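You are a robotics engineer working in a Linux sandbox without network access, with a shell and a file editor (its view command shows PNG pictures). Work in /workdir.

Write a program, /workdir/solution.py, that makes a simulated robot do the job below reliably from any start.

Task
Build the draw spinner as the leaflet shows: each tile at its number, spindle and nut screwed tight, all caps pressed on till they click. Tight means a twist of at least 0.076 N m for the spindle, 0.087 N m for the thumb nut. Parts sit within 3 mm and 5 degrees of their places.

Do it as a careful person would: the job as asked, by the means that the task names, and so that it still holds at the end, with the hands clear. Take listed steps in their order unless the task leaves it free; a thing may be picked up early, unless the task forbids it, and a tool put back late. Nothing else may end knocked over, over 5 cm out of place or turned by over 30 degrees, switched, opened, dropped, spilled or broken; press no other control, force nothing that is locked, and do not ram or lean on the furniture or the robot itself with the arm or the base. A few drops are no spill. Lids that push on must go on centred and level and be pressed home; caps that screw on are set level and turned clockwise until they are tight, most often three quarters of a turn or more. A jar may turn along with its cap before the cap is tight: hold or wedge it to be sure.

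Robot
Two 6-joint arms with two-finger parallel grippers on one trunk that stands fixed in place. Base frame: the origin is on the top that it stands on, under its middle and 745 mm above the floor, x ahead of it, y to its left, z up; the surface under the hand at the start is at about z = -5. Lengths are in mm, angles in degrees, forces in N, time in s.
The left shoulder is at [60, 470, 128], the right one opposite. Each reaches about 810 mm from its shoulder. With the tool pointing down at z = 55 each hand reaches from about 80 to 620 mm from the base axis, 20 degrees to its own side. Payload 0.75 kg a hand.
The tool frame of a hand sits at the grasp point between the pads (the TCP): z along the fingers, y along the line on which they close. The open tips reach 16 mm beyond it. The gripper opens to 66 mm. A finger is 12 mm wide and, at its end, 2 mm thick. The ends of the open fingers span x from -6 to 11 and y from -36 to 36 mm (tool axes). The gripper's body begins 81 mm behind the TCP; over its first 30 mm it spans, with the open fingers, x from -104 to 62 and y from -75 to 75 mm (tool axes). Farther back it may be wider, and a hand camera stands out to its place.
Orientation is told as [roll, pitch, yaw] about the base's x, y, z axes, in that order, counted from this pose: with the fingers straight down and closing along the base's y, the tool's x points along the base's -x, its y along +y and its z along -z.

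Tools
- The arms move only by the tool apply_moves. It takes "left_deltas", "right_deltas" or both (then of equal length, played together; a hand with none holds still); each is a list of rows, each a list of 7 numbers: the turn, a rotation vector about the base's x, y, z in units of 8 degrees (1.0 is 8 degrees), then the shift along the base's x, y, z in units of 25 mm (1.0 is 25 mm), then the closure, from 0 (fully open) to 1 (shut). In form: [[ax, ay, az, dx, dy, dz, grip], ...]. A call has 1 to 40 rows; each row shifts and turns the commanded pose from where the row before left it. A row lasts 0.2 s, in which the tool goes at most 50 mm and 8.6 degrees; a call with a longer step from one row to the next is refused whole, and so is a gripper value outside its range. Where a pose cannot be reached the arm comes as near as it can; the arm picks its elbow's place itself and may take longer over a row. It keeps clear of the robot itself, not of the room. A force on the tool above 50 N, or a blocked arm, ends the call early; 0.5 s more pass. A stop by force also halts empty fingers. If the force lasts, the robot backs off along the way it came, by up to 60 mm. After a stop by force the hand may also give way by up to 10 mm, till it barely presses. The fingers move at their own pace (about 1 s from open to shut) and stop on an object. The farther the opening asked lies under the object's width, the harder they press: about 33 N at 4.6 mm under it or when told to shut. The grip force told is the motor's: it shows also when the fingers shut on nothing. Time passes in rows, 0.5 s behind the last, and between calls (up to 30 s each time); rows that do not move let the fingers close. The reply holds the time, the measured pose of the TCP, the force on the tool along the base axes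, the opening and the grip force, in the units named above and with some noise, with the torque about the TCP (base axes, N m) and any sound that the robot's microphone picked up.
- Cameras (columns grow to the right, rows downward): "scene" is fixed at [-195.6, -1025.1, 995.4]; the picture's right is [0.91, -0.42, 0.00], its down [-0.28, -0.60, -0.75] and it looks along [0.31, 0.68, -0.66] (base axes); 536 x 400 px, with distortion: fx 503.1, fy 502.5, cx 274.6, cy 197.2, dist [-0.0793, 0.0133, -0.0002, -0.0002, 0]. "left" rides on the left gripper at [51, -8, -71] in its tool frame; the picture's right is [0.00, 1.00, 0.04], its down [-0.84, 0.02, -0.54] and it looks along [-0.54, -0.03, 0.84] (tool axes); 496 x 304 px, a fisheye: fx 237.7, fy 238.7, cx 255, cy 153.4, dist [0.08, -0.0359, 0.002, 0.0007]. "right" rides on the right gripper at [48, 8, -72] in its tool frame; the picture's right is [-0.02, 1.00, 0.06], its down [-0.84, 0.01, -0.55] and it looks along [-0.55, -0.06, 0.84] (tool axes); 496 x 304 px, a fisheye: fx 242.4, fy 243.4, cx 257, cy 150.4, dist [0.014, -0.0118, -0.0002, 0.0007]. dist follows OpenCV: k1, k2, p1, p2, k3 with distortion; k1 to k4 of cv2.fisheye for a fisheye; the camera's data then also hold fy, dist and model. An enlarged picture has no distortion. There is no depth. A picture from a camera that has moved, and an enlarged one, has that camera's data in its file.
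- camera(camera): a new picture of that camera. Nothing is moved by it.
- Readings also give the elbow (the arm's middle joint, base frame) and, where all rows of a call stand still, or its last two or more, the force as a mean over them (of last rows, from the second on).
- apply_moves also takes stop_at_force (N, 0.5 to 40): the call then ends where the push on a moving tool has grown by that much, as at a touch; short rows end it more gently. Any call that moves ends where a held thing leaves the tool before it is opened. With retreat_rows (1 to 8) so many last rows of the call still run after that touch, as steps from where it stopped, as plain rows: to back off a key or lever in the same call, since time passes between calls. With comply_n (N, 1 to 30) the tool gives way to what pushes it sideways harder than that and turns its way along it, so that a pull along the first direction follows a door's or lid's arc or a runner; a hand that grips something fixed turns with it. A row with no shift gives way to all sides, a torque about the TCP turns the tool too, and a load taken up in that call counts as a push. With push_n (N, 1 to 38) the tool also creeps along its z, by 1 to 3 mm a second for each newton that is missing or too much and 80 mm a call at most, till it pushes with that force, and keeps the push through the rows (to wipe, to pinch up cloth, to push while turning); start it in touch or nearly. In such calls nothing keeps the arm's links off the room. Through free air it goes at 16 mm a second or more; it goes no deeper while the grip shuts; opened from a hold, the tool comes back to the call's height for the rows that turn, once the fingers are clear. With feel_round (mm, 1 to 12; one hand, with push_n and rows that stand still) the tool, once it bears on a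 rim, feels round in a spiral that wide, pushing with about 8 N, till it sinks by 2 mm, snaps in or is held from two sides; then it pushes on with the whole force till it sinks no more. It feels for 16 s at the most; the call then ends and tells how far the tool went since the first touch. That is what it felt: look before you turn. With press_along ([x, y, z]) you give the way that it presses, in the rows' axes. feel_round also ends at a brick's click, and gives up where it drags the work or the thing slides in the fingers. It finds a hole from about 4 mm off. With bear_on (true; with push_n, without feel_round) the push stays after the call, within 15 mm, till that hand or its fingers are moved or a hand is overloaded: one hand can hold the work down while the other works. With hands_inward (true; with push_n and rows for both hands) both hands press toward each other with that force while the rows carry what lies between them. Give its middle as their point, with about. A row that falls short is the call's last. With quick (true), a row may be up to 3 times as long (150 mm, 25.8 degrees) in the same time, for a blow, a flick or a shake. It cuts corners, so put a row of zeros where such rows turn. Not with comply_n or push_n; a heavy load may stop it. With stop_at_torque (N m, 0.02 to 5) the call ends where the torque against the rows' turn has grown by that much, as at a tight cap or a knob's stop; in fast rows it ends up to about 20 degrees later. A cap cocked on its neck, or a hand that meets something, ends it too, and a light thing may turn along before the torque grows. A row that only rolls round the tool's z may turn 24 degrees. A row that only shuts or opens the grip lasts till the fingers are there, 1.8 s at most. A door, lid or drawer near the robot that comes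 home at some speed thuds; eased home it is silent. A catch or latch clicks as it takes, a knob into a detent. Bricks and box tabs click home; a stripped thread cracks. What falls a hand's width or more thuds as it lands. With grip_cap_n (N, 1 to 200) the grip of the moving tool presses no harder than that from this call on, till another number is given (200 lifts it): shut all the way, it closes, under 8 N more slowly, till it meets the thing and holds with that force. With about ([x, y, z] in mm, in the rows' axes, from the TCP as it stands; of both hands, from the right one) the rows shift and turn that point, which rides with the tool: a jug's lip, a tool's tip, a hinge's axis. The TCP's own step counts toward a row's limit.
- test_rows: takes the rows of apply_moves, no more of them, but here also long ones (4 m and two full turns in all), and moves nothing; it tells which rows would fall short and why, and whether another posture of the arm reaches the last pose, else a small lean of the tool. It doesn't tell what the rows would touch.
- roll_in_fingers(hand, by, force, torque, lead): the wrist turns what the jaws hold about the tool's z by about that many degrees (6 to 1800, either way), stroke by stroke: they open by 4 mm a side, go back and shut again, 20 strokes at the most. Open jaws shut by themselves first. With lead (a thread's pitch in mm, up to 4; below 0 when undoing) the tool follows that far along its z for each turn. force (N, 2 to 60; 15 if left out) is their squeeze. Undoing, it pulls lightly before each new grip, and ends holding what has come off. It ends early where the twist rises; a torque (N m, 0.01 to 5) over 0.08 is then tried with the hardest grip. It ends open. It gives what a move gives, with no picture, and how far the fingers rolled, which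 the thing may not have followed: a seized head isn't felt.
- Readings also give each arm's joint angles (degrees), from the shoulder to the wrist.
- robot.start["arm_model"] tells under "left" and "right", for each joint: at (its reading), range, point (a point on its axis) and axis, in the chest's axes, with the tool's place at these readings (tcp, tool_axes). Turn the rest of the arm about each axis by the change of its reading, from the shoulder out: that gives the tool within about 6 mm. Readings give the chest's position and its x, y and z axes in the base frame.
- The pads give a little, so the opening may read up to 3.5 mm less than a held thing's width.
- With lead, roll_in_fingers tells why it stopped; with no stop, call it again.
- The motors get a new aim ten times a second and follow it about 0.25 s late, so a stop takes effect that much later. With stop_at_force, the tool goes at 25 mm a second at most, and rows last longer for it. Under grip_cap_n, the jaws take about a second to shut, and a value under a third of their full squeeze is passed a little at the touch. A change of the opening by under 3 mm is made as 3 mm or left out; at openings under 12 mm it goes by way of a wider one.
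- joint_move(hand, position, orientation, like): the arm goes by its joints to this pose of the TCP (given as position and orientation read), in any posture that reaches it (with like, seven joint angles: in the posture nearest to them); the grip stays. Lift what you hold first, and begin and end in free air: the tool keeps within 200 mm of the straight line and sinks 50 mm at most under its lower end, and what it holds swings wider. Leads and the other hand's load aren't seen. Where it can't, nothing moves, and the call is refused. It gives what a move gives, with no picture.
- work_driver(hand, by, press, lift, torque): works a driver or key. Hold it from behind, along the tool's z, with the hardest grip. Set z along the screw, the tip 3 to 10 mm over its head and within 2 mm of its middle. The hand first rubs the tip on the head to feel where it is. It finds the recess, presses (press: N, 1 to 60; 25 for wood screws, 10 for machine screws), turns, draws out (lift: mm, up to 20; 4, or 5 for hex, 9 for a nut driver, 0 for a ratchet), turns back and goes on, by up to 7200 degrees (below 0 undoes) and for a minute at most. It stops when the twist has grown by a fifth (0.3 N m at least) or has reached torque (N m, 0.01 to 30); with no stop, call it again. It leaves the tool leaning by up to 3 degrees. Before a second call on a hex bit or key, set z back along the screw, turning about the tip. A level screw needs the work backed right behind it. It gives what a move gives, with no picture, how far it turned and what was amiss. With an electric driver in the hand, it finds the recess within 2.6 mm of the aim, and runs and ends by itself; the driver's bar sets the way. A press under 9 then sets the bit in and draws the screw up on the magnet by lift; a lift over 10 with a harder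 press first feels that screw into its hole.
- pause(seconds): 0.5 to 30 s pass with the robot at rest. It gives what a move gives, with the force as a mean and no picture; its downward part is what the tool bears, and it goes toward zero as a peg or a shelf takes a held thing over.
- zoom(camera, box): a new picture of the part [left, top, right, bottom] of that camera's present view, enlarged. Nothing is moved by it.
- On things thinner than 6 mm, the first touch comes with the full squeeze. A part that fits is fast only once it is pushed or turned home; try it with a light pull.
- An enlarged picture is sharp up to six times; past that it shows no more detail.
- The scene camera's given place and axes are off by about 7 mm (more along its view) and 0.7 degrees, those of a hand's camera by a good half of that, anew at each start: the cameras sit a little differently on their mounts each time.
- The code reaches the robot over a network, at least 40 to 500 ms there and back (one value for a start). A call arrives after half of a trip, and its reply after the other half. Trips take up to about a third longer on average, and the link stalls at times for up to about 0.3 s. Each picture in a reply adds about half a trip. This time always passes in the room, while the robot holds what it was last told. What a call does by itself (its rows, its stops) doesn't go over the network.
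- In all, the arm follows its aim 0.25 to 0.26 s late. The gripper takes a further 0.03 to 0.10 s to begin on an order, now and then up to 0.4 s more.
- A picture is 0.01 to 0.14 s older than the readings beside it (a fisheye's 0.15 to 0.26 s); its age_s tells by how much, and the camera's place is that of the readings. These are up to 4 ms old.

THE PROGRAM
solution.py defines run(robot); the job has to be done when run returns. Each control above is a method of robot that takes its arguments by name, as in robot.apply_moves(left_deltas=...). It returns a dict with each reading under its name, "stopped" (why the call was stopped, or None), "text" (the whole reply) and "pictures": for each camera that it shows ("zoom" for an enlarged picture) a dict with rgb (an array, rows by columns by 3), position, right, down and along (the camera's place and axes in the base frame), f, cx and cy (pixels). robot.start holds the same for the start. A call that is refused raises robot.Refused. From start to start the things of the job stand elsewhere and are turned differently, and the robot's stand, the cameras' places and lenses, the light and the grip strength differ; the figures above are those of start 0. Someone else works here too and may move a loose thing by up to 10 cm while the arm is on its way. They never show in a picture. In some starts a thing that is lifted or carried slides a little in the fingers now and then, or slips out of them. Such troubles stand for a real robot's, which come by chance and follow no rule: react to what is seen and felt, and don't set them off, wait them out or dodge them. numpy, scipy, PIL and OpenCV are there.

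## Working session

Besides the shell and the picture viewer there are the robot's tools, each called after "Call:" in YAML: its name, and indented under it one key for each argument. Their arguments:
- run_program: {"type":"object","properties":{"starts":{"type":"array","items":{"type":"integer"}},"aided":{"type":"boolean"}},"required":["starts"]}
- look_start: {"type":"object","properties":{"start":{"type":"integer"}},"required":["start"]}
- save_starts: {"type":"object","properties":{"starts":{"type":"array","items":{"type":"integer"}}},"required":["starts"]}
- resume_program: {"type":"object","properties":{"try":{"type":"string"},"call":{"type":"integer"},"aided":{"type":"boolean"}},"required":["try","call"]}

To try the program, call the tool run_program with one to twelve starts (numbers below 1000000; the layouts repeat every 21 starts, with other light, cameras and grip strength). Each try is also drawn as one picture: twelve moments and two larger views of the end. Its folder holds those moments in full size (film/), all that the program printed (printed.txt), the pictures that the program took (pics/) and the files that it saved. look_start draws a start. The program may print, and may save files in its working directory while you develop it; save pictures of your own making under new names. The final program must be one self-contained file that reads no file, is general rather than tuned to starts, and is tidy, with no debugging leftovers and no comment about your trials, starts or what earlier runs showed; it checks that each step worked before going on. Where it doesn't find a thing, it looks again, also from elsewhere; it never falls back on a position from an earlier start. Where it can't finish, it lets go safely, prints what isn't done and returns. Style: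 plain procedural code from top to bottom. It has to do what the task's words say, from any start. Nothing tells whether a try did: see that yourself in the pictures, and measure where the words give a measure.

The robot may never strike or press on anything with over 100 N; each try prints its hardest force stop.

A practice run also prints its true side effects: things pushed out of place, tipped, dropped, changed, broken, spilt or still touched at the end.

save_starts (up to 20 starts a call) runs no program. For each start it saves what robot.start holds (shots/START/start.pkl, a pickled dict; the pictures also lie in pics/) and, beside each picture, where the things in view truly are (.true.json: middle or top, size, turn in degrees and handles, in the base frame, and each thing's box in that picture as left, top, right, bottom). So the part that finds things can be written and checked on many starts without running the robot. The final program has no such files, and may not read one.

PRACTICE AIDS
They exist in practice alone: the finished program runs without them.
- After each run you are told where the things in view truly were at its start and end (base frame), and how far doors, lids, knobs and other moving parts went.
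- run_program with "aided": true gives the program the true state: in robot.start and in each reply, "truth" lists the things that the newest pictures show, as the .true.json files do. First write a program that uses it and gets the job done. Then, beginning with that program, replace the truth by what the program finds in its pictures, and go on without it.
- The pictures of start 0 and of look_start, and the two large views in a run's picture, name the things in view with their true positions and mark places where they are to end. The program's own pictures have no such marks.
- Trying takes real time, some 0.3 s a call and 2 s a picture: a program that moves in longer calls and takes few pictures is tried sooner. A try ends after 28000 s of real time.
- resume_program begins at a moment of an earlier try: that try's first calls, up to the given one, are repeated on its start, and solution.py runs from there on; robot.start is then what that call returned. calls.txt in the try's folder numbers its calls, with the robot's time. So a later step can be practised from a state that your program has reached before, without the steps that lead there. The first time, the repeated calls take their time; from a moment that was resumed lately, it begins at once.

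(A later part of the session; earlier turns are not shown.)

View /workdir/dev/out/a.png

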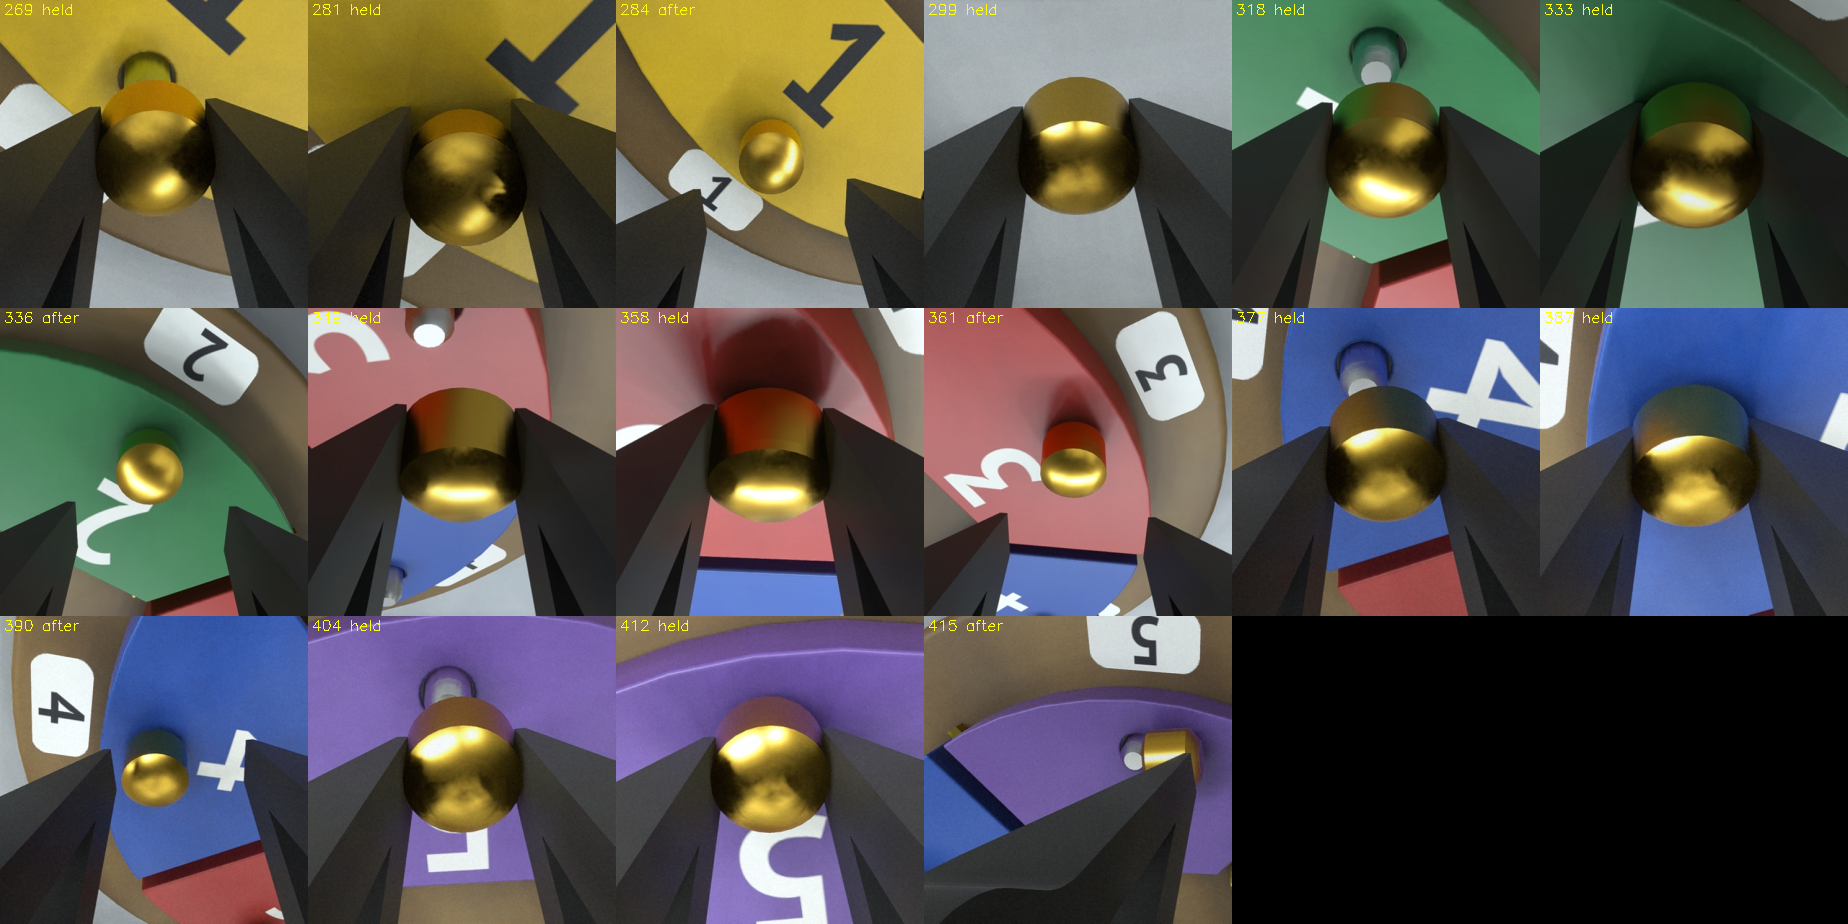

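```bash
cd /workdir && wc -l src/* dev/*.py && cat src/00_head* src/10_kin* src/20_move*
```

```text
    15 src/00_head.py
   126 src/10_kin.py
    86 src/20_move.py
   203 src/30_see.py
   101 src/40_base.py
    68 src/45_cal.py
   190 src/50_parts.py
   191 src/60_plan.py
    50 src/70_hold.py
    39 dev/a1.py
    60 dev/a2.py
    32 dev/a3.py
    20 dev/a4.py
    16 dev/a5.py
    19 dev/a6.py
    37 dev/b1.py
    23 dev/b2.py
    25 dev/b3.py
     8 dev/c0.py
    40 dev/c1.py
    15 dev/c2.py
    11 dev/c3.py
     8 dev/c4.py
    22 dev/c5.py
    18 dev/c6.py
    68 dev/c7.py
    14 dev/c8.py
    25 dev/c9.py
    11 dev/d1.py
    27 dev/d2.py
     5 dev/d3.py
    13 dev/d4.py
     8 dev/d5.py
    27 dev/ex1.py
    18 dev/ex2.py
    61 dev/ex3.py
    15 dev/ex4.py
    17 dev/ex5.py
    49 dev/ex6.py
     6 dev/ex6a.py
    11 dev/ex6b.py
    17 dev/ex_common.py
    12 dev/grid.py
    25 dev/kin0.py
    50 dev/lib.py
    11 dev/mont.py
    39 dev/rec.py
     7 dev/tail.py
    18 dev/truths.py
    29 dev/util.py
  2006 total
"""Builds the draw spinner: tiles, stud caps, spindle, bearing, arrow, spacer, thumb nut, end cap.

Lengths are in mm, angles in degrees, forces in N. A pose is a 4 x 4 matrix. A part's frame lies in
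the middle of its underside, on the axis of its hole. The base's frame lies in the middle of its
top face, with x toward the number 1.
"""
import functools
import itertools

import cv2
import numpy as np
from scipy import ndimage
from scipy.optimize import least_squares
from scipy.spatial import ConvexHull

# ---------------------------------------------------------------- the arms

HANDS = ("left", "right")
SIDE = {"left": 1, "right": -1}
UPPER_ARM, FOREARM, HAND_LENGTH = 305.9, 300.0, 199.75
FULL_OPENING = 66.0
TIPS = np.array([3.9, 0.0, 16.1])                       # midway between the fingertips, tool frame
PLAY = np.array([0.27, 0.65, 0.5, 0.16, 0.2, 0.38])    # lag at which each joint breaks loose
DOWN = np.diag([-1.0, 1.0, -1.0])
LINK_TO_TOOL = np.array([[0, 0, 1.0], [0, 1, 0], [-1, 0, 0]])

now = {}                                # the newest readings
arms = {hand: {} for hand in HANDS}     # calibration and motor aim of each arm
table = {}                              # what has been seen on the table


class Trouble(Exception):
    """A step did not work."""


def rot(axis, angle):
    c, s = np.cos(np.radians(angle)), np.sin(np.radians(angle))
    return np.array({"x": [[1, 0, 0], [0, c, -s], [0, s, c]],
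                     "y": [[c, 0, s], [0, 1, 0], [-s, 0, c]],
                     "z": [[c, -s, 0], [s, c, 0], [0, 0, 1]]}[axis])


def pose(rotation=np.eye(3), position=(0, 0, 0)):
    result = np.eye(4)
    result[:3, :3], result[:3, 3] = rotation, position
    return result


def shift(x=0.0, y=0.0, z=0.0):
    return pose(position=(x, y, z))


def nudge(x):
    """The pose of a rotation vector followed by a shift."""
    return pose(cv2.Rodrigues(np.radians(np.array(x[:3], float)))[0], x[3:6])


def inverse(frame):
    return pose(frame[:3, :3].T, -frame[:3, :3].T @ frame[:3, 3])


def apply(frame, points):
    return np.asarray(points, float) @ frame[:3, :3].T + frame[:3, 3]


def turn_between(start, end):
    """The rotation vector from one pose to another that is less than a half turn away."""
    m = end[:3, :3] @ start[:3, :3].T
    axis = np.array([m[2, 1] - m[1, 2], m[0, 2] - m[2, 0], m[1, 0] - m[0, 1]]) / 2
    sine = np.linalg.norm(axis) + 1e-12
    return axis / sine * np.degrees(np.arctan2(sine, (np.trace(m) - 1) / 2))


def heading(vector):
    return np.degrees(np.arctan2(vector[1], vector[0]))


def forward(hand, q):
    """The tool pose at these joint angles: waist, shoulder, elbow, forearm, wrist, roll."""
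    upper = rot("z", q[0]) @ rot("y", -q[1])
    fore = upper @ rot("y", q[2])
    last = fore @ rot("x", q[3]) @ rot("y", q[4]) @ rot("x", q[5])
    reach = upper[:, 0] * UPPER_ARM + fore[:, 0] * FOREARM + last[:, 0] * HAND_LENGTH
    return pose(last @ LINK_TO_TOOL, arms[hand]["shoulder"] + reach)


def shoulder_and_elbow(out, up):
    cosine = (out ** 2 + up ** 2 - UPPER_ARM ** 2 - FOREARM ** 2) / (2 * UPPER_ARM * FOREARM)
    bend = np.arccos(np.clip(cosine, -1, 1))
    inner = np.arctan2(FOREARM * np.sin(bend), UPPER_ARM + FOREARM * np.cos(bend))
    return np.degrees(np.arctan2(up, out) + inner), np.degrees(bend)


def backward(hand, tool):
    """The joint angles of a tool pose, with the elbow up."""
    wrist = tool[:3, 3] - tool[:3, 2] * HAND_LENGTH - arms[hand]["shoulder"]
    waist = heading(wrist)
    lift, bend = shoulder_and_elbow(np.hypot(*wrist[:2]), wrist[2])
    m = (rot("z", waist) @ rot("y", bend - lift)).T @ tool[:3, :3] @ LINK_TO_TOOL.T
    return np.array([waist, lift, bend, heading((-m[2, 0], m[1, 0])),
                     np.degrees(np.arccos(np.clip(m[0, 0], -1, 1))), heading((m[0, 2], m[0, 1]))])


def read_pose(hand):
    roll, pitch, yaw = now[hand + "_orientation"]
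    return pose(rot("z", yaw) @ rot("y", pitch) @ rot("x", roll) @ DOWN, now[hand + "_position"])


def joints(hand):
    return backward(hand, read_pose(hand))


def tool_pose(hand, q=None):
    """Where the fingers truly are when the motors read q."""
    q = joints(hand) if q is None else q
    return forward(hand, q + arms[hand]["offsets"]) @ arms[hand]["flange"]


def joints_for(hand, tool):
    """What the motors read when the fingers truly are at this pose."""
    return backward(hand, tool @ inverse(arms[hand]["flange"])) - arms[hand]["offsets"]


def camera_pose(picture):
    u, _, v = np.linalg.svd(np.array([picture["right"], picture["down"], picture["along"]]).T)
    return pose(u @ v, picture["position"])


def set_up(robot):
    now.clear()
    now.update(robot.start)
    table.clear()
    for hand in HANDS:
        lens = robot.start["pictures"][hand]
        mount = inverse(read_pose(hand)) @ camera_pose(lens)
        shoulder = np.add(now["arm_model"][hand]["point"][1], now["chest position"])
        arms[hand] = dict(shoulder=shoulder, lens=lens, told_mount=mount, mount=mount,
                          flange=np.eye(4), offsets=np.zeros(6), closure=0.0)
        arms[hand]["aim"] = joints(hand)


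# ---------------------------------------------------------------- moving

def joint_path(start, end, count):
    """Joint angles along which the wrist swings round the shoulder and rises evenly."""
    def polar(q):
        lift, fore = np.radians([q[1], q[1] - q[2]])
        return [q[0], UPPER_ARM * np.cos(lift) + FOREARM * np.cos(fore),
                UPPER_ARM * np.sin(lift) + FOREARM * np.sin(fore), q[3], q[4] + q[2] - q[1], q[5]]

    path = np.linspace(polar(start), polar(end), count + 1)
    path[:, 1], path[:, 2] = shoulder_and_elbow(path[:, 1], path[:, 2])
    path[:, 4] += path[:, 1] - path[:, 2]
    return path


def sag(q):
    """How much the arm's own weight makes the joints lag."""
    upper, fore = np.cos(np.radians([q[1], q[1] - q[2]]))
    return np.array([0, 0.65 * (upper + fore), -0.55 * fore, 0, 0, 0])


def rows_through(hand, aims):
    tools = [forward(hand, q + sag(q)) for q in [arms[hand]["aim"], *aims]]
    return np.array([(*turn_between(a, b) / 8, *(b - a)[:3, 3] / 25, arms[hand]["closure"])
                     for a, b in zip(tools, tools[1:])])


def drive(robot, hand, aims, **options):
    """Gives the motors these aims one after the other and lets the arm come to rest."""
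    rows = rows_through(hand, [*aims, aims[-1]]).tolist()
    for first in range(0, len(rows), 40):
        now.update(robot.apply_moves(**{hand + "_deltas": rows[first:first + 40]}, **options))
        if now["stopped"]:
            arms[hand]["aim"] = joints(hand)
            return False
    arms[hand]["aim"] = aims[-1]
    return True


def move(robot, hand, tool, step=35.0):
    """Takes the fingers to a pose through free air, aiming each joint ahead by its play."""
    start, end = joints(hand), joints_for(hand, tool)
    for count in itertools.count(1):
        path = joint_path(start, end, count)
        aims = path[1:] + PLAY * np.clip(np.diff(path, axis=0) * count / 0.1, -1, 1)
        turns, shifts = np.linalg.norm(rows_through(hand, aims)[:, :6].reshape(-1, 2, 3), axis=2).T
        if turns.max() < 1.05 and shifts.max() < 1.95 and shifts.mean() < step / 25:
            break
    if not drive(robot, hand, aims):
        raise Trouble(f"the {hand} arm was stopped: {now['stopped']}")
    reached = joints(hand)
    arms[hand]["goal"] = tool
    arms[hand]["aim"] = reached + np.where(abs(reached - start) > 0.25, aims[-1] - end,
                                           np.clip(aims[-1] - reached, -PLAY, PLAY))


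def settle(robot, hand, tool, tolerance=0.6):
    """Comes down to a nearby pose until it is met, each joint arriving from the same side."""
    goal = joints_for(hand, tool)
    rise = joints_for(hand, shift(z=5) @ tool) - goal
    ahead = np.where(rise > 0, -PLAY, PLAY)
    aim = goal + ahead
    for gain in (1, 0.6, 0.5, 0.4, 0.4):
        back = rise - 3 * ahead
        drive(robot, hand, [aim + share * back for share in (1, 1, 0.5, 0.25, 0.1, 0)])
        miss = apply(tool_pose(hand), TIPS) - apply(tool, TIPS)
        if np.hypot(*miss[:2]) < tolerance and abs(miss[2]) < 2 * tolerance:
            break
        aim = aim + gain * np.clip(goal - joints(hand), -1, 1)
    arms[hand]["goal"] = tool


def go_on(robot, hand, tool, step=3.0, **options):
    """Leads the motors on from the last goal to this one, whatever the fingers meet."""
    change = joints_for(hand, tool) - joints_for(hand, arms[hand]["goal"])
    count = int(np.linalg.norm((tool - arms[hand]["goal"])[:3, 3]) / step + abs(change).max() / 6) + 1
    arms[hand]["goal"] = tool
    aim = arms[hand]["aim"]
    return drive(robot, hand, joint_path(aim, aim + change, count)[1:], **options)


def set_fingers(robot, hand, opening, **options):
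    arms[hand]["closure"] = float(np.clip(1 - opening / FULL_OPENING, 0, 1))
    drive(robot, hand, [arms[hand]["aim"]] * 2, **options)
```

```bash
cd /workdir && cat src/30_see* src/40_base*
```

```text
# ---------------------------------------------------------------- pictures and outlines

# One finger in the tool frame, y counted from its pad: its outline as the camera sees it, and
# two convex pieces that cover it generously.
FINGER_OUTLINE = np.array([(13.98, 13.43, -10), (8.85, 1.56, 16.25), (8.89, -0.03, 16.25),
                           (-1.05, -0.12, 16.02), (-17.53, 4.5, -29)])
FINGER_PIECES = [
    np.array([*itertools.product((-1.8, 9.6), (-0.8, 2.3), [16.8]),
              *itertools.product((-18.5, 19), (2.5, 23.5), [-29])]),
    np.array([*itertools.product((-19, 22), (2.5, 55), [-27]),
              *itertools.product((-34, 26), (4, 55), [-70])])]


def make_view(hand, picture):
    arm = arms[hand]
    q = backward(hand, camera_pose(picture) @ inverse(arm["told_mount"]))
    view = dict(hand=hand, q=q, f=picture["f"], opening=now[hand + "_width"],
                middle=np.array([picture["cx"], picture["cy"]]) - 0.5,
                rgb=picture["rgb"].astype(np.float32) / 255)
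    return locate_view(view)


def locate_view(view):
    """Gives the view its camera pose and its finger mask by the present calibration."""
    mount = arms[view["hand"]]["mount"]
    view["tool"] = tool_pose(view["hand"], view["q"])
    view["camera"] = view["tool"] @ mount
    mask = np.zeros(view["rgb"].shape[:2], np.uint8)
    for side in (1, -1):
        for piece in FINGER_PIECES:
            corners = (piece + [0, view["opening"] / 2, 0]) * [1, side, 1]
            hull = cv2.convexHull(np.round(project(view, corners, mount)).astype(np.int32))
            cv2.fillConvexPoly(mask, hull, 1)
    view["fingers"] = mask > 0
    return view


def look(robot, hand, slope, half):
    """An enlarged picture round a line of sight; both are tangents of angles in the camera."""
    lens = arms[hand]["lens"]
    rows, columns = lens["rgb"].shape[:2]
    matrix = np.array([[lens["f"], 0, lens["cx"]], [0, lens["fy"], lens["cy"]], [0, 0, 1]])

    def box(x):
        corners = [x[0] - x[2], x[1] - 8, x[0] + x[2], x[1] + 8]
        return np.clip(corners, [0, 0, 12, 12], [columns - 12, rows - 12, columns, rows])

    def misfit(x):
        corners = box(x)[[0, 1, 2, 1, 0, 3, 2, 3]].reshape(1, 4, 2)
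        seen = cv2.fisheye.undistortPoints(corners, matrix, np.array(lens["dist"], float))[0]
        seen = np.clip(seen, -4, 4)
        return np.r_[(seen.max(0) + seen.min(0)) / 2 - slope, np.ptp(seen, axis=0).max() / 2 - half]

    x = least_squares(misfit, [columns / 2, rows / 2, 60], diff_step=1e-3,
                      bounds=([0, 8, 30], [columns, rows - 8, columns / 2])).x
    reply = robot.zoom(camera=hand, box=[int(round(v)) for v in box(x)])
    return make_view(hand, reply["pictures"]["zoom"])


def look_at(robot, hand, point, radius):
    """An enlarged picture that shows a ball round a point of the room."""
    seen = apply(inverse(tool_pose(hand) @ arms[hand]["mount"]), point)
    depth = max(seen[2], 30.0)
    return look(robot, hand, seen[:2] / depth, radius * np.linalg.norm(seen) / depth ** 2)


def project(view, points, camera=None):
    camera = view["camera"] if camera is None else camera
    seen = (np.asarray(points, float) - camera[:3, 3]) @ camera[:3, :3]
    return seen[..., :2] / np.maximum(seen[..., 2:], 1.0) * view["f"] + view["middle"]


def sample(image, pixels, outside=np.nan):
    """The image's values at an array (rows by columns by 2) of pixels."""
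    pixels = np.clip(pixels, -9, 9999).astype(np.float32)
    return cv2.remap(image, pixels, None, cv2.INTER_LINEAR, borderValue=(outside,) * 4)


def masked(view, image):
    image = image.copy()
    image[view["fingers"]] = np.nan
    return image


def pixels_and_normals(view, camera, points, tangents):
    pixels = project(view, points, camera)
    along = project(view, points + 0.1 * tangents, camera) - pixels
    along /= np.linalg.norm(along, axis=-1, keepdims=True) + 1e-9
    return pixels, np.stack([-along[..., 1], along[..., 0]], -1)


def find_edges(image, pixels, normals, reach):
    """The edge across each pixel: a fall of a plain image, any change of a colour image.

    Returns its offset along the normal, its strength and whether the place can be seen."""
    steps = np.arange(-reach - 2.5, reach + 2.6, 0.5)
    profile = sample(image, pixels[:, None] + steps[None, :, None] * normals[:, None])
    slope = -2 * ndimage.gaussian_filter1d(profile, 1.6, axis=1, order=1, mode="nearest",
                                           truncate=2.5)
    if slope.ndim == 3:
        slope = np.linalg.norm(slope, axis=2)
    hidden = np.isnan(slope)
    slope = np.nan_to_num(slope)
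    best = (slope * np.exp(-0.5 * (steps / (1.2 * reach)) ** 2))[:, 4:-4].argmax(1) + 4
    each = np.arange(len(best))
    before, peak, after = slope[each, best - 1], slope[each, best], slope[each, best + 1]
    fine = np.clip(0.5 * (before - after) / np.minimum(before - 2 * peak + after, -1e-9), -1, 1)
    visible = ~(hidden[each, best - 1] | hidden[each, best + 1] | hidden[:, len(steps) // 2])
    return steps[best] + 0.5 * fine, np.where(peak >= np.maximum(before, after), peak, 0), visible


def fit_outline(views, outline, camera_at, x, spread, reaches):
    """Adjusts x until a thing's outline lies on the edges in the views.

    camera_at(view, x) is the camera's pose in the thing's frame. outline(view, camera) lists the
    outline's pieces as (points, tangents, image, least strength). spread is the likely size of x.
    Returns x and, for each piece, its numbers of matched, of visible and of all points."""
    x, spread = np.array(x, float), np.array(spread, float)
    for reach in reaches:
        matches, counts = [], []
        for view in views:
            camera = camera_at(view, x)
            found = []
            for points, tangents, image, least in outline(view, camera):
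                pixels, normals = pixels_and_normals(view, camera, points, tangents)
                offset, strength, visible = find_edges(image, pixels, normals, reach)
                good = visible & (strength > least)
                found.append(np.c_[points, pixels + offset[:, None] * normals, normals][good])
                counts.append(((good & (abs(offset) < 1.2)).sum(), visible.sum(), len(points)))
            matches.append((view, np.vstack(found)))
        noise = 0.15 + reach / 8

        def misfit(x):
            errors = np.concatenate([((project(view, m[:, :3], camera_at(view, x)) - m[:, 3:5])
                                      * m[:, 5:]).sum(1) for view, m in matches]) / noise
            return np.r_[np.sign(errors) * np.sqrt(np.log1p(errors ** 2)) / 2, x / spread]

        x = least_squares(misfit, x, x_scale=spread, max_nfev=12).x
    return x, np.array(counts)


def segment(start, end, count):
    """Points and tangents along a straight edge, without its corners."""
    start, end = np.array(start, float), np.array(end, float)
    points = start + np.linspace(0, 1, count + 2)[1:-1, None] * (end - start)
    return points, np.tile((end - start) / np.linalg.norm(end - start), (count, 1))


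def circle(radius, z, count=48):
    a = np.linspace(0, 2 * np.pi, count, endpoint=False)
    return (np.c_[radius * np.cos(a), radius * np.sin(a), np.full(count, z)],
            np.c_[-np.sin(a), np.cos(a), np.zeros(count)])


def joined(pieces):
    return tuple(np.vstack(column) for column in zip(*pieces))


def lathe(*profile):
    return np.vstack([circle(radius, z)[0] for radius, z in profile])


def prism(half_outline, height):
    return np.array([(x, side * y, z) for x, y in half_outline for side in (1, -1)
                     for z in (0, height)])


def silhouette(view, camera, solids, spacing):
    """Points and tangents along the outer contour of a group of convex solids."""
    hulls, pieces = [], []
    for corners in solids:
        pixels = project(view, corners, camera).astype(np.float32)
        order = cv2.convexHull(pixels, clockwise=True, returnPoints=False).ravel()
        hulls.append(pixels[order])
        loop = corners[np.r_[order, order[0]]]
        sides = np.diff(loop, axis=0)
        lengths = np.linalg.norm(sides, axis=1) + 1e-9
        places = np.arange(spacing / 2, lengths.sum(), spacing)
        k = np.searchsorted(lengths.cumsum(), places)
        tangents = sides[k] / lengths[k, None]
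        pieces.append((loop[k + 1] - (lengths.cumsum()[k] - places)[:, None] * tangents, tangents))
    owners = np.concatenate([np.full(len(piece[0]), k) for k, piece in enumerate(pieces)])
    points, tangents = joined(pieces)
    free = [all(k == owner or cv2.pointPolygonTest(hull, pixel, True) < -0.5
                for k, hull in enumerate(hulls))
            for owner, pixel in zip(owners, project(view, points, camera).tolist())]
    return points[free], tangents[free]


def from_above(view, image, frame, xs, ys):
    """The image redrawn on a grid in a frame's xy plane: rows follow xs, columns follow ys."""
    x, y = np.meshgrid(xs, ys, indexing="ij")
    return sample(image, project(view, np.dstack([x, y, 0 * x]), inverse(frame) @ view["camera"]))


def balanced(view):
    """The picture divided by the table's colour, with the fingers left out."""
    rgb = view["rgb"]
    some = rgb[::4, ::4][~view["fingers"][::4, ::4]]
    grey = some[(some.min(1) > 0.3) & (np.ptp(some, axis=1) < 0.2 * some.max(1))]
    return masked(view, rgb / (np.median(grey, axis=0) if len(grey) > 50 else np.float32(0.7)))


# ---------------------------------------------------------------- the base

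BASE_RADIUS, BASE_ROUNDING, BASE_HEIGHT = 120.0, 3.8, 27.0
LABEL_CIRCLE, LABEL_WIDTH, LABEL_HEIGHT = 106.0, 30.2, 16.2
STUD_CIRCLE, STUD_HEIGHT, THREAD_HEIGHT = 80.0, 20.0, 9.0
NUMBERS = (1, 2, 3, 4, 5)
DIGIT_STROKES = {
    1: [(28, 32), (52, 15), (52, 79), (30, 79), (68, 79)],
    2: [(28, 20), (42, 15), (56, 19), (60, 32), (52, 52), (28, 79), (68, 79)],
    3: [(30, 17), (62, 17), (42, 45), (58, 48), (65, 62), (58, 76), (44, 80), (30, 77)],
    4: [(58, 82), (58, 15), (22, 59), (73, 59)],
    5: [(65, 17), (34, 17), (34, 44), (52, 45), (64, 58), (60, 74), (44, 80), (29, 77)]}


def place_frame(number):
    """The base's frame, turned so that x points at this number."""
    return pose(rot("z", -72 * (number - 1)))


def label_edges():
    near, far = LABEL_CIRCLE - LABEL_HEIGHT / 2, LABEL_CIRCLE + LABEL_HEIGHT / 2
    side = LABEL_WIDTH / 2
    points, tangents = joined([segment((far, 2 - side, 0), (far, side - 2, 0), 9),
                               segment((far - 2, side, 0), (near + 2, side, 0), 5),
                               segment((near, side - 2, 0), (near, 2 - side, 0), 9),
                               segment((near + 2, -side, 0), (far - 2, -side, 0), 5)])
    return joined([(apply(place_frame(n), points), apply(place_frame(n), tangents))
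                   for n in NUMBERS])


def rim_edges(eye):
    """The line along which the rounded rim stands against the table."""
    outward, tangents = circle(1.0, 0.0, 120)
    core = outward * (BASE_RADIUS - BASE_ROUNDING) - [0, 0, BASE_ROUNDING]
    out, up = ((eye - core) * outward).sum(1), eye[2] + BASE_ROUNDING
    angle = np.arctan2(up, out) - np.arccos(np.minimum(BASE_ROUNDING / np.hypot(out, up), 1))
    points = core + BASE_ROUNDING * (np.cos(angle)[:, None] * outward
                                     + np.sin(angle)[:, None] * [0, 0, 1])
    return points[angle > 0], tangents[angle > 0]


def fit_base(view, guess, reaches, with_labels=True):
    """The base's pose in this view and how many points of its rim and labels match."""
    wood = masked(view, view["rgb"][..., 0] - 2 * view["rgb"][..., 2])
    white = masked(view, view["rgb"][..., 2])
    labels = [(*label_edges(), white, 0.06)] if with_labels else []
    x, counts = fit_outline([view],
                            lambda _, camera: [(*rim_edges(camera[:3, 3]), wood, 0.04)] + labels,
                            lambda _, x: inverse(guess @ nudge(x)) @ view["camera"],
                            np.zeros(6), [2, 2, 4, 12, 12, 8], reaches)
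    return guess @ nudge(x), counts


def digit_image(number):
    image = np.zeros((96, 96), np.float32)
    cv2.polylines(image, [np.array(DIGIT_STROKES[number], np.int32)], False, 1, 9)
    return cv2.GaussianBlur(cv2.resize(image[8:88, 8:88], (24, 24), interpolation=cv2.INTER_AREA),
                            (0, 0), 1.2)


def read_digit(view, frame, height):
    """How like each of the digits 1 to 5 the dark print at a frame's origin is."""
    grid = np.linspace(-0.54, 0.54, 48) * height
    patch = from_above(view, masked(view, view["rgb"].mean(2)), frame, grid, grid)
    if np.isnan(patch).any() or patch.std() < 0.02:
        return np.zeros(5)
    ink = -cv2.resize(patch, (24, 24), interpolation=cv2.INTER_AREA).ravel()
    return np.array([np.corrcoef(ink, digit_image(n).ravel())[0, 1] for n in NUMBERS])


def spot_base(views, height):
    """Roughly where the views show a wooden disc of the base's size."""
    xs, ys = np.arange(-30, 650, 3.0), np.arange(-420, 420, 3.0)
    votes = np.zeros((len(xs), len(ys)))
    for view in views:
        flat = from_above(view, balanced(view), shift(z=height), xs, ys)
        red, green, blue = np.moveaxis(flat, 2, 0)
        votes += (red > 1.2 * green) & (red < 2.1 * green) & (green > 1.1 * blue)
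        votes -= (blue > 0.8 * red) & (blue < 1.2 * red) & (blue > 0.6)
    radius = 3 * np.hypot(*np.mgrid[-46:47, -46:47])
    disc = (radius < BASE_RADIUS - 2) * 1.0 - (abs(radius - BASE_RADIUS - 10) < 8)
    score = cv2.filter2D(np.sign(votes), -1, disc, borderType=cv2.BORDER_CONSTANT)
    i, j = np.unravel_index(score.argmax(), score.shape)
    return shift(xs[i], ys[j], height)


def find_base(view, height):
    """Searches a view for the bare base and reads its numbers. Returns its pose or None."""
    base, _ = fit_base(view, spot_base([view], height), (14, 7, 3), with_labels=False)
    ring = np.stack([circle(LABEL_CIRCLE + d, 0, 360)[0] for d in (-6, 0, 6)])
    white = sample(masked(view, view["rgb"][..., 2]), project(view, apply(base, ring)))
    white = np.nan_to_num(white).reshape(15, 72).sum(0)
    base = base @ pose(rot("z", ndimage.uniform_filter1d(white, 16, mode="wrap").argmax()))
    base, counts = fit_base(view, base, (5, 3, 2, 2))
    likeness = [read_digit(view, base @ place_frame(n) @ shift(LABEL_CIRCLE), 12.2) for n in NUMBERS]
    scores = np.array([np.trace(np.roll(likeness, -k, axis=0)) for k in range(5)])
    if counts[0, 0] < 35 or counts[1, 0] < 50 or np.diff(np.sort(scores))[-1] < 0.3:
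        return None
    return base @ place_frame(scores.argmax() + 1)
```

```bash
cd /workdir && cat src/45_cal* src/50_parts*
```

```text
# ---------------------------------------------------------------- calibration

def upright_tool(x, y, z, yaw=0.0):
    return pose(rot("z", yaw) @ DOWN, (x, y, z))


def finger_edges(view, _):
    corners = FINGER_OUTLINE + [0, view["opening"] / 2, 0]
    points, tangents = joined([segment(a, b, count)
                               for a, b, count in zip(corners, corners[1:], (14, 1, 6, 20))])
    dark = -np.minimum(view["rgb"].mean(2), 0.6)
    return [(points * [1, side, 1], tangents * [side, 1, side], dark, 0.03) for side in (1, -1)]


def calibrate_camera(robot, hand):
    """Finds the camera's true place on the hand from the fingers' outline at three openings."""
    views = []
    for opening in (20, 43, FULL_OPENING):
        set_fingers(robot, hand, opening)
        views.append(look_at(robot, hand, apply(tool_pose(hand), TIPS - [0, 0, 10]), 48))
    told = arms[hand]["told_mount"]
    x, counts = fit_outline(views, finger_edges, lambda _, x: told @ nudge(x), np.zeros(6),
                            [0.35] * 3 + [5] * 3, (50, 30, 15, 8, 4, 2, 2))
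    if counts[:, 0].sum() < 0.7 * counts[:, 2].sum():
        return False
    arms[hand]["mount"] = told @ nudge(x)
    return True


def calibrate_arms(sightings):
    """Finds the joints' offsets with which all sightings of the base agree, and the base."""
    first, corners = sightings[0][1], circle(100, 0, 4)[0]
    in_tool = [inverse(view["tool"]) @ base for view, base in sightings]

    def adopt(x):
        table["base"] = pose(rot("z", x[3]), x[:3])
        table["z"] = x[2] - BASE_HEIGHT
        for hand, own in zip(HANDS, x[4:].reshape(2, 11)):
            arms[hand].update(flange=nudge(own[:6]), offsets=np.r_[own[6:], 0])

    def misfit(x):
        adopt(x)
        errors = np.ravel([apply(tool_pose(view["hand"], view["q"]) @ seen, corners)
                           - apply(table["base"], corners)
                           for (view, _), seen in zip(sightings, in_tool)]) / 0.4
        spread = [0.3, 0.3, 3, 1, 1, 1, 1.2, 0.7, 0.7, 2.5, 2] * 2
        return np.r_[errors / (1 + errors ** 2) ** 0.25, x[4:] / spread]

    adopt(least_squares(misfit, np.r_[first[:3, 3], heading(first[:, 0]), np.zeros(22)]).x)


def sight_base(robot, hand, base):
    """Looks at the base from several sides. Returns each view with the base's pose in it."""
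    sightings = []
    shoulder = arms[hand]["shoulder"]
    way, distance = heading(base[:3, 3] - shoulder), np.hypot(*(base[:3, 3] - shoulder)[:2])
    for nearer, aside, height, roll in ((0, 0, 200, 0), (150, 0, 200, 0), (0, -10, 170, 70),
                                        (0, 2, 170, 150), (0, 5, 170, -50), (0, 0, 150, -130)):
        bearing = way + aside * -SIDE[hand]
        x, y, _ = shoulder + rot("z", bearing)[:, 0] * (min(distance, 535) - nearer)
        move(robot, hand, upright_tool(x, y, height, bearing + roll * SIDE[hand]))
        view = look_at(robot, hand, base[:3, 3], 1.2 * BASE_RADIUS)
        found = find_base(view, base[2, 3])
        if found is not None:
            sightings.append((view, found))
    return sightings


# ---------------------------------------------------------------- the parts

# solids: convex pieces; rings: radius and height of circles that show from above; count: how many.
KINDS = {
    "tile": dict(count=5, rings=[(4.8, 14)], solids=[prism(
        [(-42.05, 24.15)] + [(94 * np.cos(a) - 80, 94 * np.sin(a))
                             for a in np.linspace(0, 0.598, 9)], 14)]),
    "stud cap": dict(count=5, rings=[], solids=[
        lathe((7.95, 0), (7.95, 10.7), (6.7, 12.2), (4.6, 13.1), (1.4, 13.6))]),
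    "spindle": dict(count=1, rings=[], solids=[
        lathe((12, 0), (13, 1), (13, 23.5), (12.5, 24)), lathe((5.3, 24), (5.3, 64), (3.7, 66.5)),
        lathe((3.7, 66.5), (3.7, 86.5), (2, 88))]),
    "bearing": dict(count=1, rings=[(6, 10), (8.5, 10), (12.5, 10)],
                    solids=[lathe((15, 0.6), (15, 9.4))]),
    "arrow": dict(count=1, rings=[(6, 20)], solids=[
        lathe((15, 0), (15, 19.5)), prism([(-70, 18), (-10, 5.5)], 5.5),
        prism([(10, 5.5), (57, 5.5)], 5.8), prism([(56.4, 13.7), (87.8, 0)], 5.5)]),
    "spacer": dict(count=1, rings=[(6, 10), (11.9, 10)], solids=[lathe((12, 0.5), (12, 9.5))]),
    "thumb nut": dict(count=1, rings=[(4.25, 12)], solids=[lathe((15, 1), (15, 11), (14, 12))]),
    "end cap": dict(count=1, rings=[(10, 12)], solids=[lathe((10, 0), (10, 12), (5, 17))]),
}
SPINDLE_LYING = shift(z=16.2) @ pose(rot("y", 98.2))
HUES = [(-25, 22, ["tile"]), (22, 62, ["tile", "stud cap", "thumb nut"]), (56, 105, ["end cap"]),
        (105, 185, ["tile"]), (185, 246, ["tile"]), (246, 325, ["tile"])]


def part_edges(view, camera, kind):
    """The part's contour, and the rings on it if the camera is above them."""
    solids, rings = KINDS[kind]["solids"], KINDS[kind]["rings"]
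    spacing = min(np.ptp(np.vstack(solids), axis=0).max() / 18, 3.5)
    return [silhouette(view, camera, solids, spacing)] + [
        circle(radius, z, 28) for radius, z in rings if camera[2, 3] > z + 20]


def covered(view, frame, solids, margin):
    """A mask of where the solids show, widened by so many pixels."""
    mask = np.zeros(view["rgb"].shape[:2], np.uint8)
    for corners in solids:
        pixels = project(view, apply(frame, corners)).clip(-9999, 9999)
        cv2.fillConvexPoly(mask, cv2.convexHull(np.round(pixels).astype(np.int32)), 1)
    return cv2.dilate(mask, disc(margin)) > 0


def disc(radius):
    return cv2.getStructuringElement(cv2.MORPH_ELLIPSE, (2 * radius + 1,) * 2)


def square_grid(half, step):
    steps = np.arange(-half, half + step / 2, step)
    return np.array([(x, y, 0) for x in steps for y in steps])


def search_part(view, kind, poses, offsets, slack, mask=None):
    """The pose, shifted by one of the offsets, whose outline best meets edges within the slack.

    With a mask, the contour should also have the mask on its inside only."""
    image, best = masked(view, view["rgb"]), (-np.inf, None)
    for frame in poses:
        camera = inverse(frame) @ view["camera"]
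        pieces = part_edges(view, camera, kind)
        points, tangents = joined(pieces)
        across = pixels_and_normals(view, camera, points, tangents)[1]
        across *= max(slack * view["f"] / apply(inverse(camera), points.mean(0))[2], 1.5)
        pixels = project(view, apply(frame, points) + offsets[:, None])
        step = sample(image, pixels - across) - sample(image, pixels + across)
        score = np.nan_to_num(np.tanh(abs(step).sum(2) / 0.3), nan=0.4).mean(1)
        if mask is not None:
            inside = sample(mask, pixels - across, 0) - sample(mask, pixels + across, 0)
            score += 1.5 * inside[:, :len(pieces[0][0])].mean(1)
        if score.max() > best[0]:
            best = score.max(), shift(*offsets[score.argmax()]) @ frame
    return best[1]


def fit_part(view, kind, guess, axes, spread, reaches=(5, 3, 2)):
    """Refines a pose by turns about and shifts along the given axes.

    Returns it with the share of its visible outline that matches and the share that is visible."""
    image = masked(view, view["rgb"])

    def moved(x):
        return axes @ nudge(x) @ inverse(axes) @ guess

    x, counts = fit_outline(
        [view], lambda _, camera: [(*edge, image, 0.02) for edge in part_edges(view, camera, kind)],
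        lambda _, x: inverse(moved(x)) @ view["camera"], np.zeros(6), spread, reaches)
    matched, visible, every = counts.sum(0)
    return moved(x), matched / max(visible, 1), visible / every


def middle_of(kind, frame):
    corners = np.vstack(KINDS[kind]["solids"])
    return apply(frame, (corners.min(0) + corners.max(0)) / 2)


def turned(frame, point, angle):
    """The pose turned about the upright line through a point."""
    return shift(*point) @ pose(rot("z", angle)) @ shift(*-point) @ frame


def blobs(view, mask, height):
    """The middle and area of each patch of a mask, taken as lying at this height."""
    xs, ys = view["camera"][:2, 3:] + np.arange(-330, 330, 1.5)
    flat = from_above(view, mask, shift(z=height), xs, ys) > 0.5
    _, _, stats, middles = cv2.connectedComponentsWithStats(flat.astype(np.uint8))
    return [(np.array([xs[0] + 1.5 * i, ys[0] + 1.5 * j]), 1.5 ** 2 * area)
            for (j, i), area in zip(middles[1:], stats[1:, cv2.CC_STAT_AREA])]


def ring_spots(view, grey, height, radii, shades):
    """The places at this height that show concentric rings of these shades."""
    xs, ys = view["camera"][:2, 3:] + np.arange(-330, 330, 1.0)
    flat = np.nan_to_num(from_above(view, grey, shift(z=height), xs, ys), nan=1.0)
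    pattern = np.float32(shades)[np.searchsorted(radii, np.hypot(*np.mgrid[-13:14, -13:14]))]
    likeness = cv2.matchTemplate(flat, pattern, cv2.TM_CCOEFF_NORMED)
    likeness[cv2.matchTemplate(flat, pattern, cv2.TM_CCOEFF) < 0.2 * pattern.var() * pattern.size] = 0
    peaks = np.argwhere((likeness > 0.5) & (likeness == cv2.dilate(likeness, disc(7))))
    return [np.array([xs[i + 13], ys[j + 13]]) for i, j in peaks]


def settle_on(view, kind, spot, level, rests, mask):
    """Fits a part that rests near a spot. Returns what is known of it, or None if it isn't there."""
    point = np.array([*spot, 0])
    long = kind in ("tile", "arrow", "spindle")
    poses = [turned(shift(*(spot - middle_of(kind, rest)[:2]), level) @ rest, point, angle)
             for rest in rests
             for angle in range(0, 360, 8 if kind in ("tile", "arrow") or rest[2, 2] < 0.5 else 360)]
    frame = search_part(view, kind, poses, square_grid(*((20, 2.5) if long else (6, 1))),
                        3 if long else 1.2, mask)
    poses = [turned(frame, point, angle) for angle in (np.linspace(-6, 6, 9) if long else [0])]
    frame = search_part(view, kind, poses, square_grid(3 if long else 1.2, 0.6), 0.8, mask)
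    frame, matched, visible = fit_part(view, kind, frame, shift(*middle_of(kind, frame)),
                                       [0.2, 0.2, 3 if long else 0.01, 3, 3, 1.5])
    if visible < 0.65 or matched < 0.3:
        return None
    return dict(kind=kind, pose=frame, match=matched, number=None,
                range=np.linalg.norm(middle_of(kind, frame) - view["camera"][:3, 3]))


def find_parts(view, kinds=tuple(KINDS)):
    """The loose parts of these kinds that a view shows on the table."""
    level, found = table["z"], []
    rgb = np.nan_to_num(balanced(view), nan=1.0)
    hue, colourful, bright = np.moveaxis(
        cv2.cvtColor(cv2.GaussianBlur(rgb, (0, 0), 1.0), cv2.COLOR_RGB2HSV), 2, 0)
    base = [lathe((BASE_RADIUS, -2), (BASE_RADIUS, -BASE_HEIGHT))]
    free = ~view["fingers"] & ~covered(view, table["base"], base, 1)

    def consider(kind, spot, mask=None, rests=(np.eye(4),)):
        if kind in kinds and within_reach(spot):
            part = settle_on(view, kind, spot, level, rests, mask)
            if part and kind == "tile":
                likeness = abs(read_digit(view, part["pose"] @ shift(-24.9, 0, 14), 25.6))
                part = dict(part, number=int(likeness.argmax()) + 1, lk=np.sort(likeness)[-2:]) if likeness.max() > 0.3 else None
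            found.extend([part] if part else [])

    def consider_blobs(mask, kinds, rests=(np.eye(4),)):
        mask = (mask & free).astype(np.float32)
        for (spot, area), kind in itertools.product(blobs(view, mask, level + 9), kinds):
            if 0.5 < area / AREAS[kind] < 3.2:
                consider(kind, spot, mask, rests)

    for low, high, coloured in HUES:
        consider_blobs(((hue - low) % 360 < high - low) & (colourful > 0.3) & (bright > 0.2), coloured)
    consider_blobs(cv2.morphologyEx(((bright < 0.58) & (colourful < 0.3)).astype(np.uint8),
                                    cv2.MORPH_OPEN, disc(2)) > 0, ["arrow"])
    for kind, radii, shades in (("bearing", (6, 8.5, 12.5, 15), (0.4, 1, 0.3, 1, 0.8)),
                                ("spacer", (6, 12), (0.4, 1.1, 0.75))):
        for spot in ring_spots(view, np.where(free, rgb[..., 2], 1), level + 10, radii, shades):
            consider(kind, spot)
    for part in found:
        if part["match"] > 0.6:
            free &= ~covered(view, part["pose"], KINDS[part["kind"]]["solids"], 4)
    shade = np.sqrt(view["rgb"].mean(2))
    grain = abs(cv2.GaussianBlur(shade, (0, 0), 1.0) - cv2.GaussianBlur(shade, (0, 0), 2.0))
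    steel = ((grain > 7 * max(np.median(grain), 0.0005)) & free).astype(np.uint8)
    steel = cv2.erode(cv2.dilate(steel, disc(5)), disc(7))
    steel = cv2.morphologyEx(steel * (colourful < 0.3), cv2.MORPH_OPEN, disc(3))
    consider_blobs(steel > 0, ["spindle"], (np.eye(4), SPINDLE_LYING))
    return found


AREAS = {"tile": 3900, "stud cap": 200, "thumb nut": 650, "end cap": 310, "arrow": 2900, "spindle": 1100}


def within_reach(spot):
    return spot[0] > -110 and any(100 < np.hypot(*(spot[:2] - arm["shoulder"][:2])) < 690
                                  for arm in arms.values())
```

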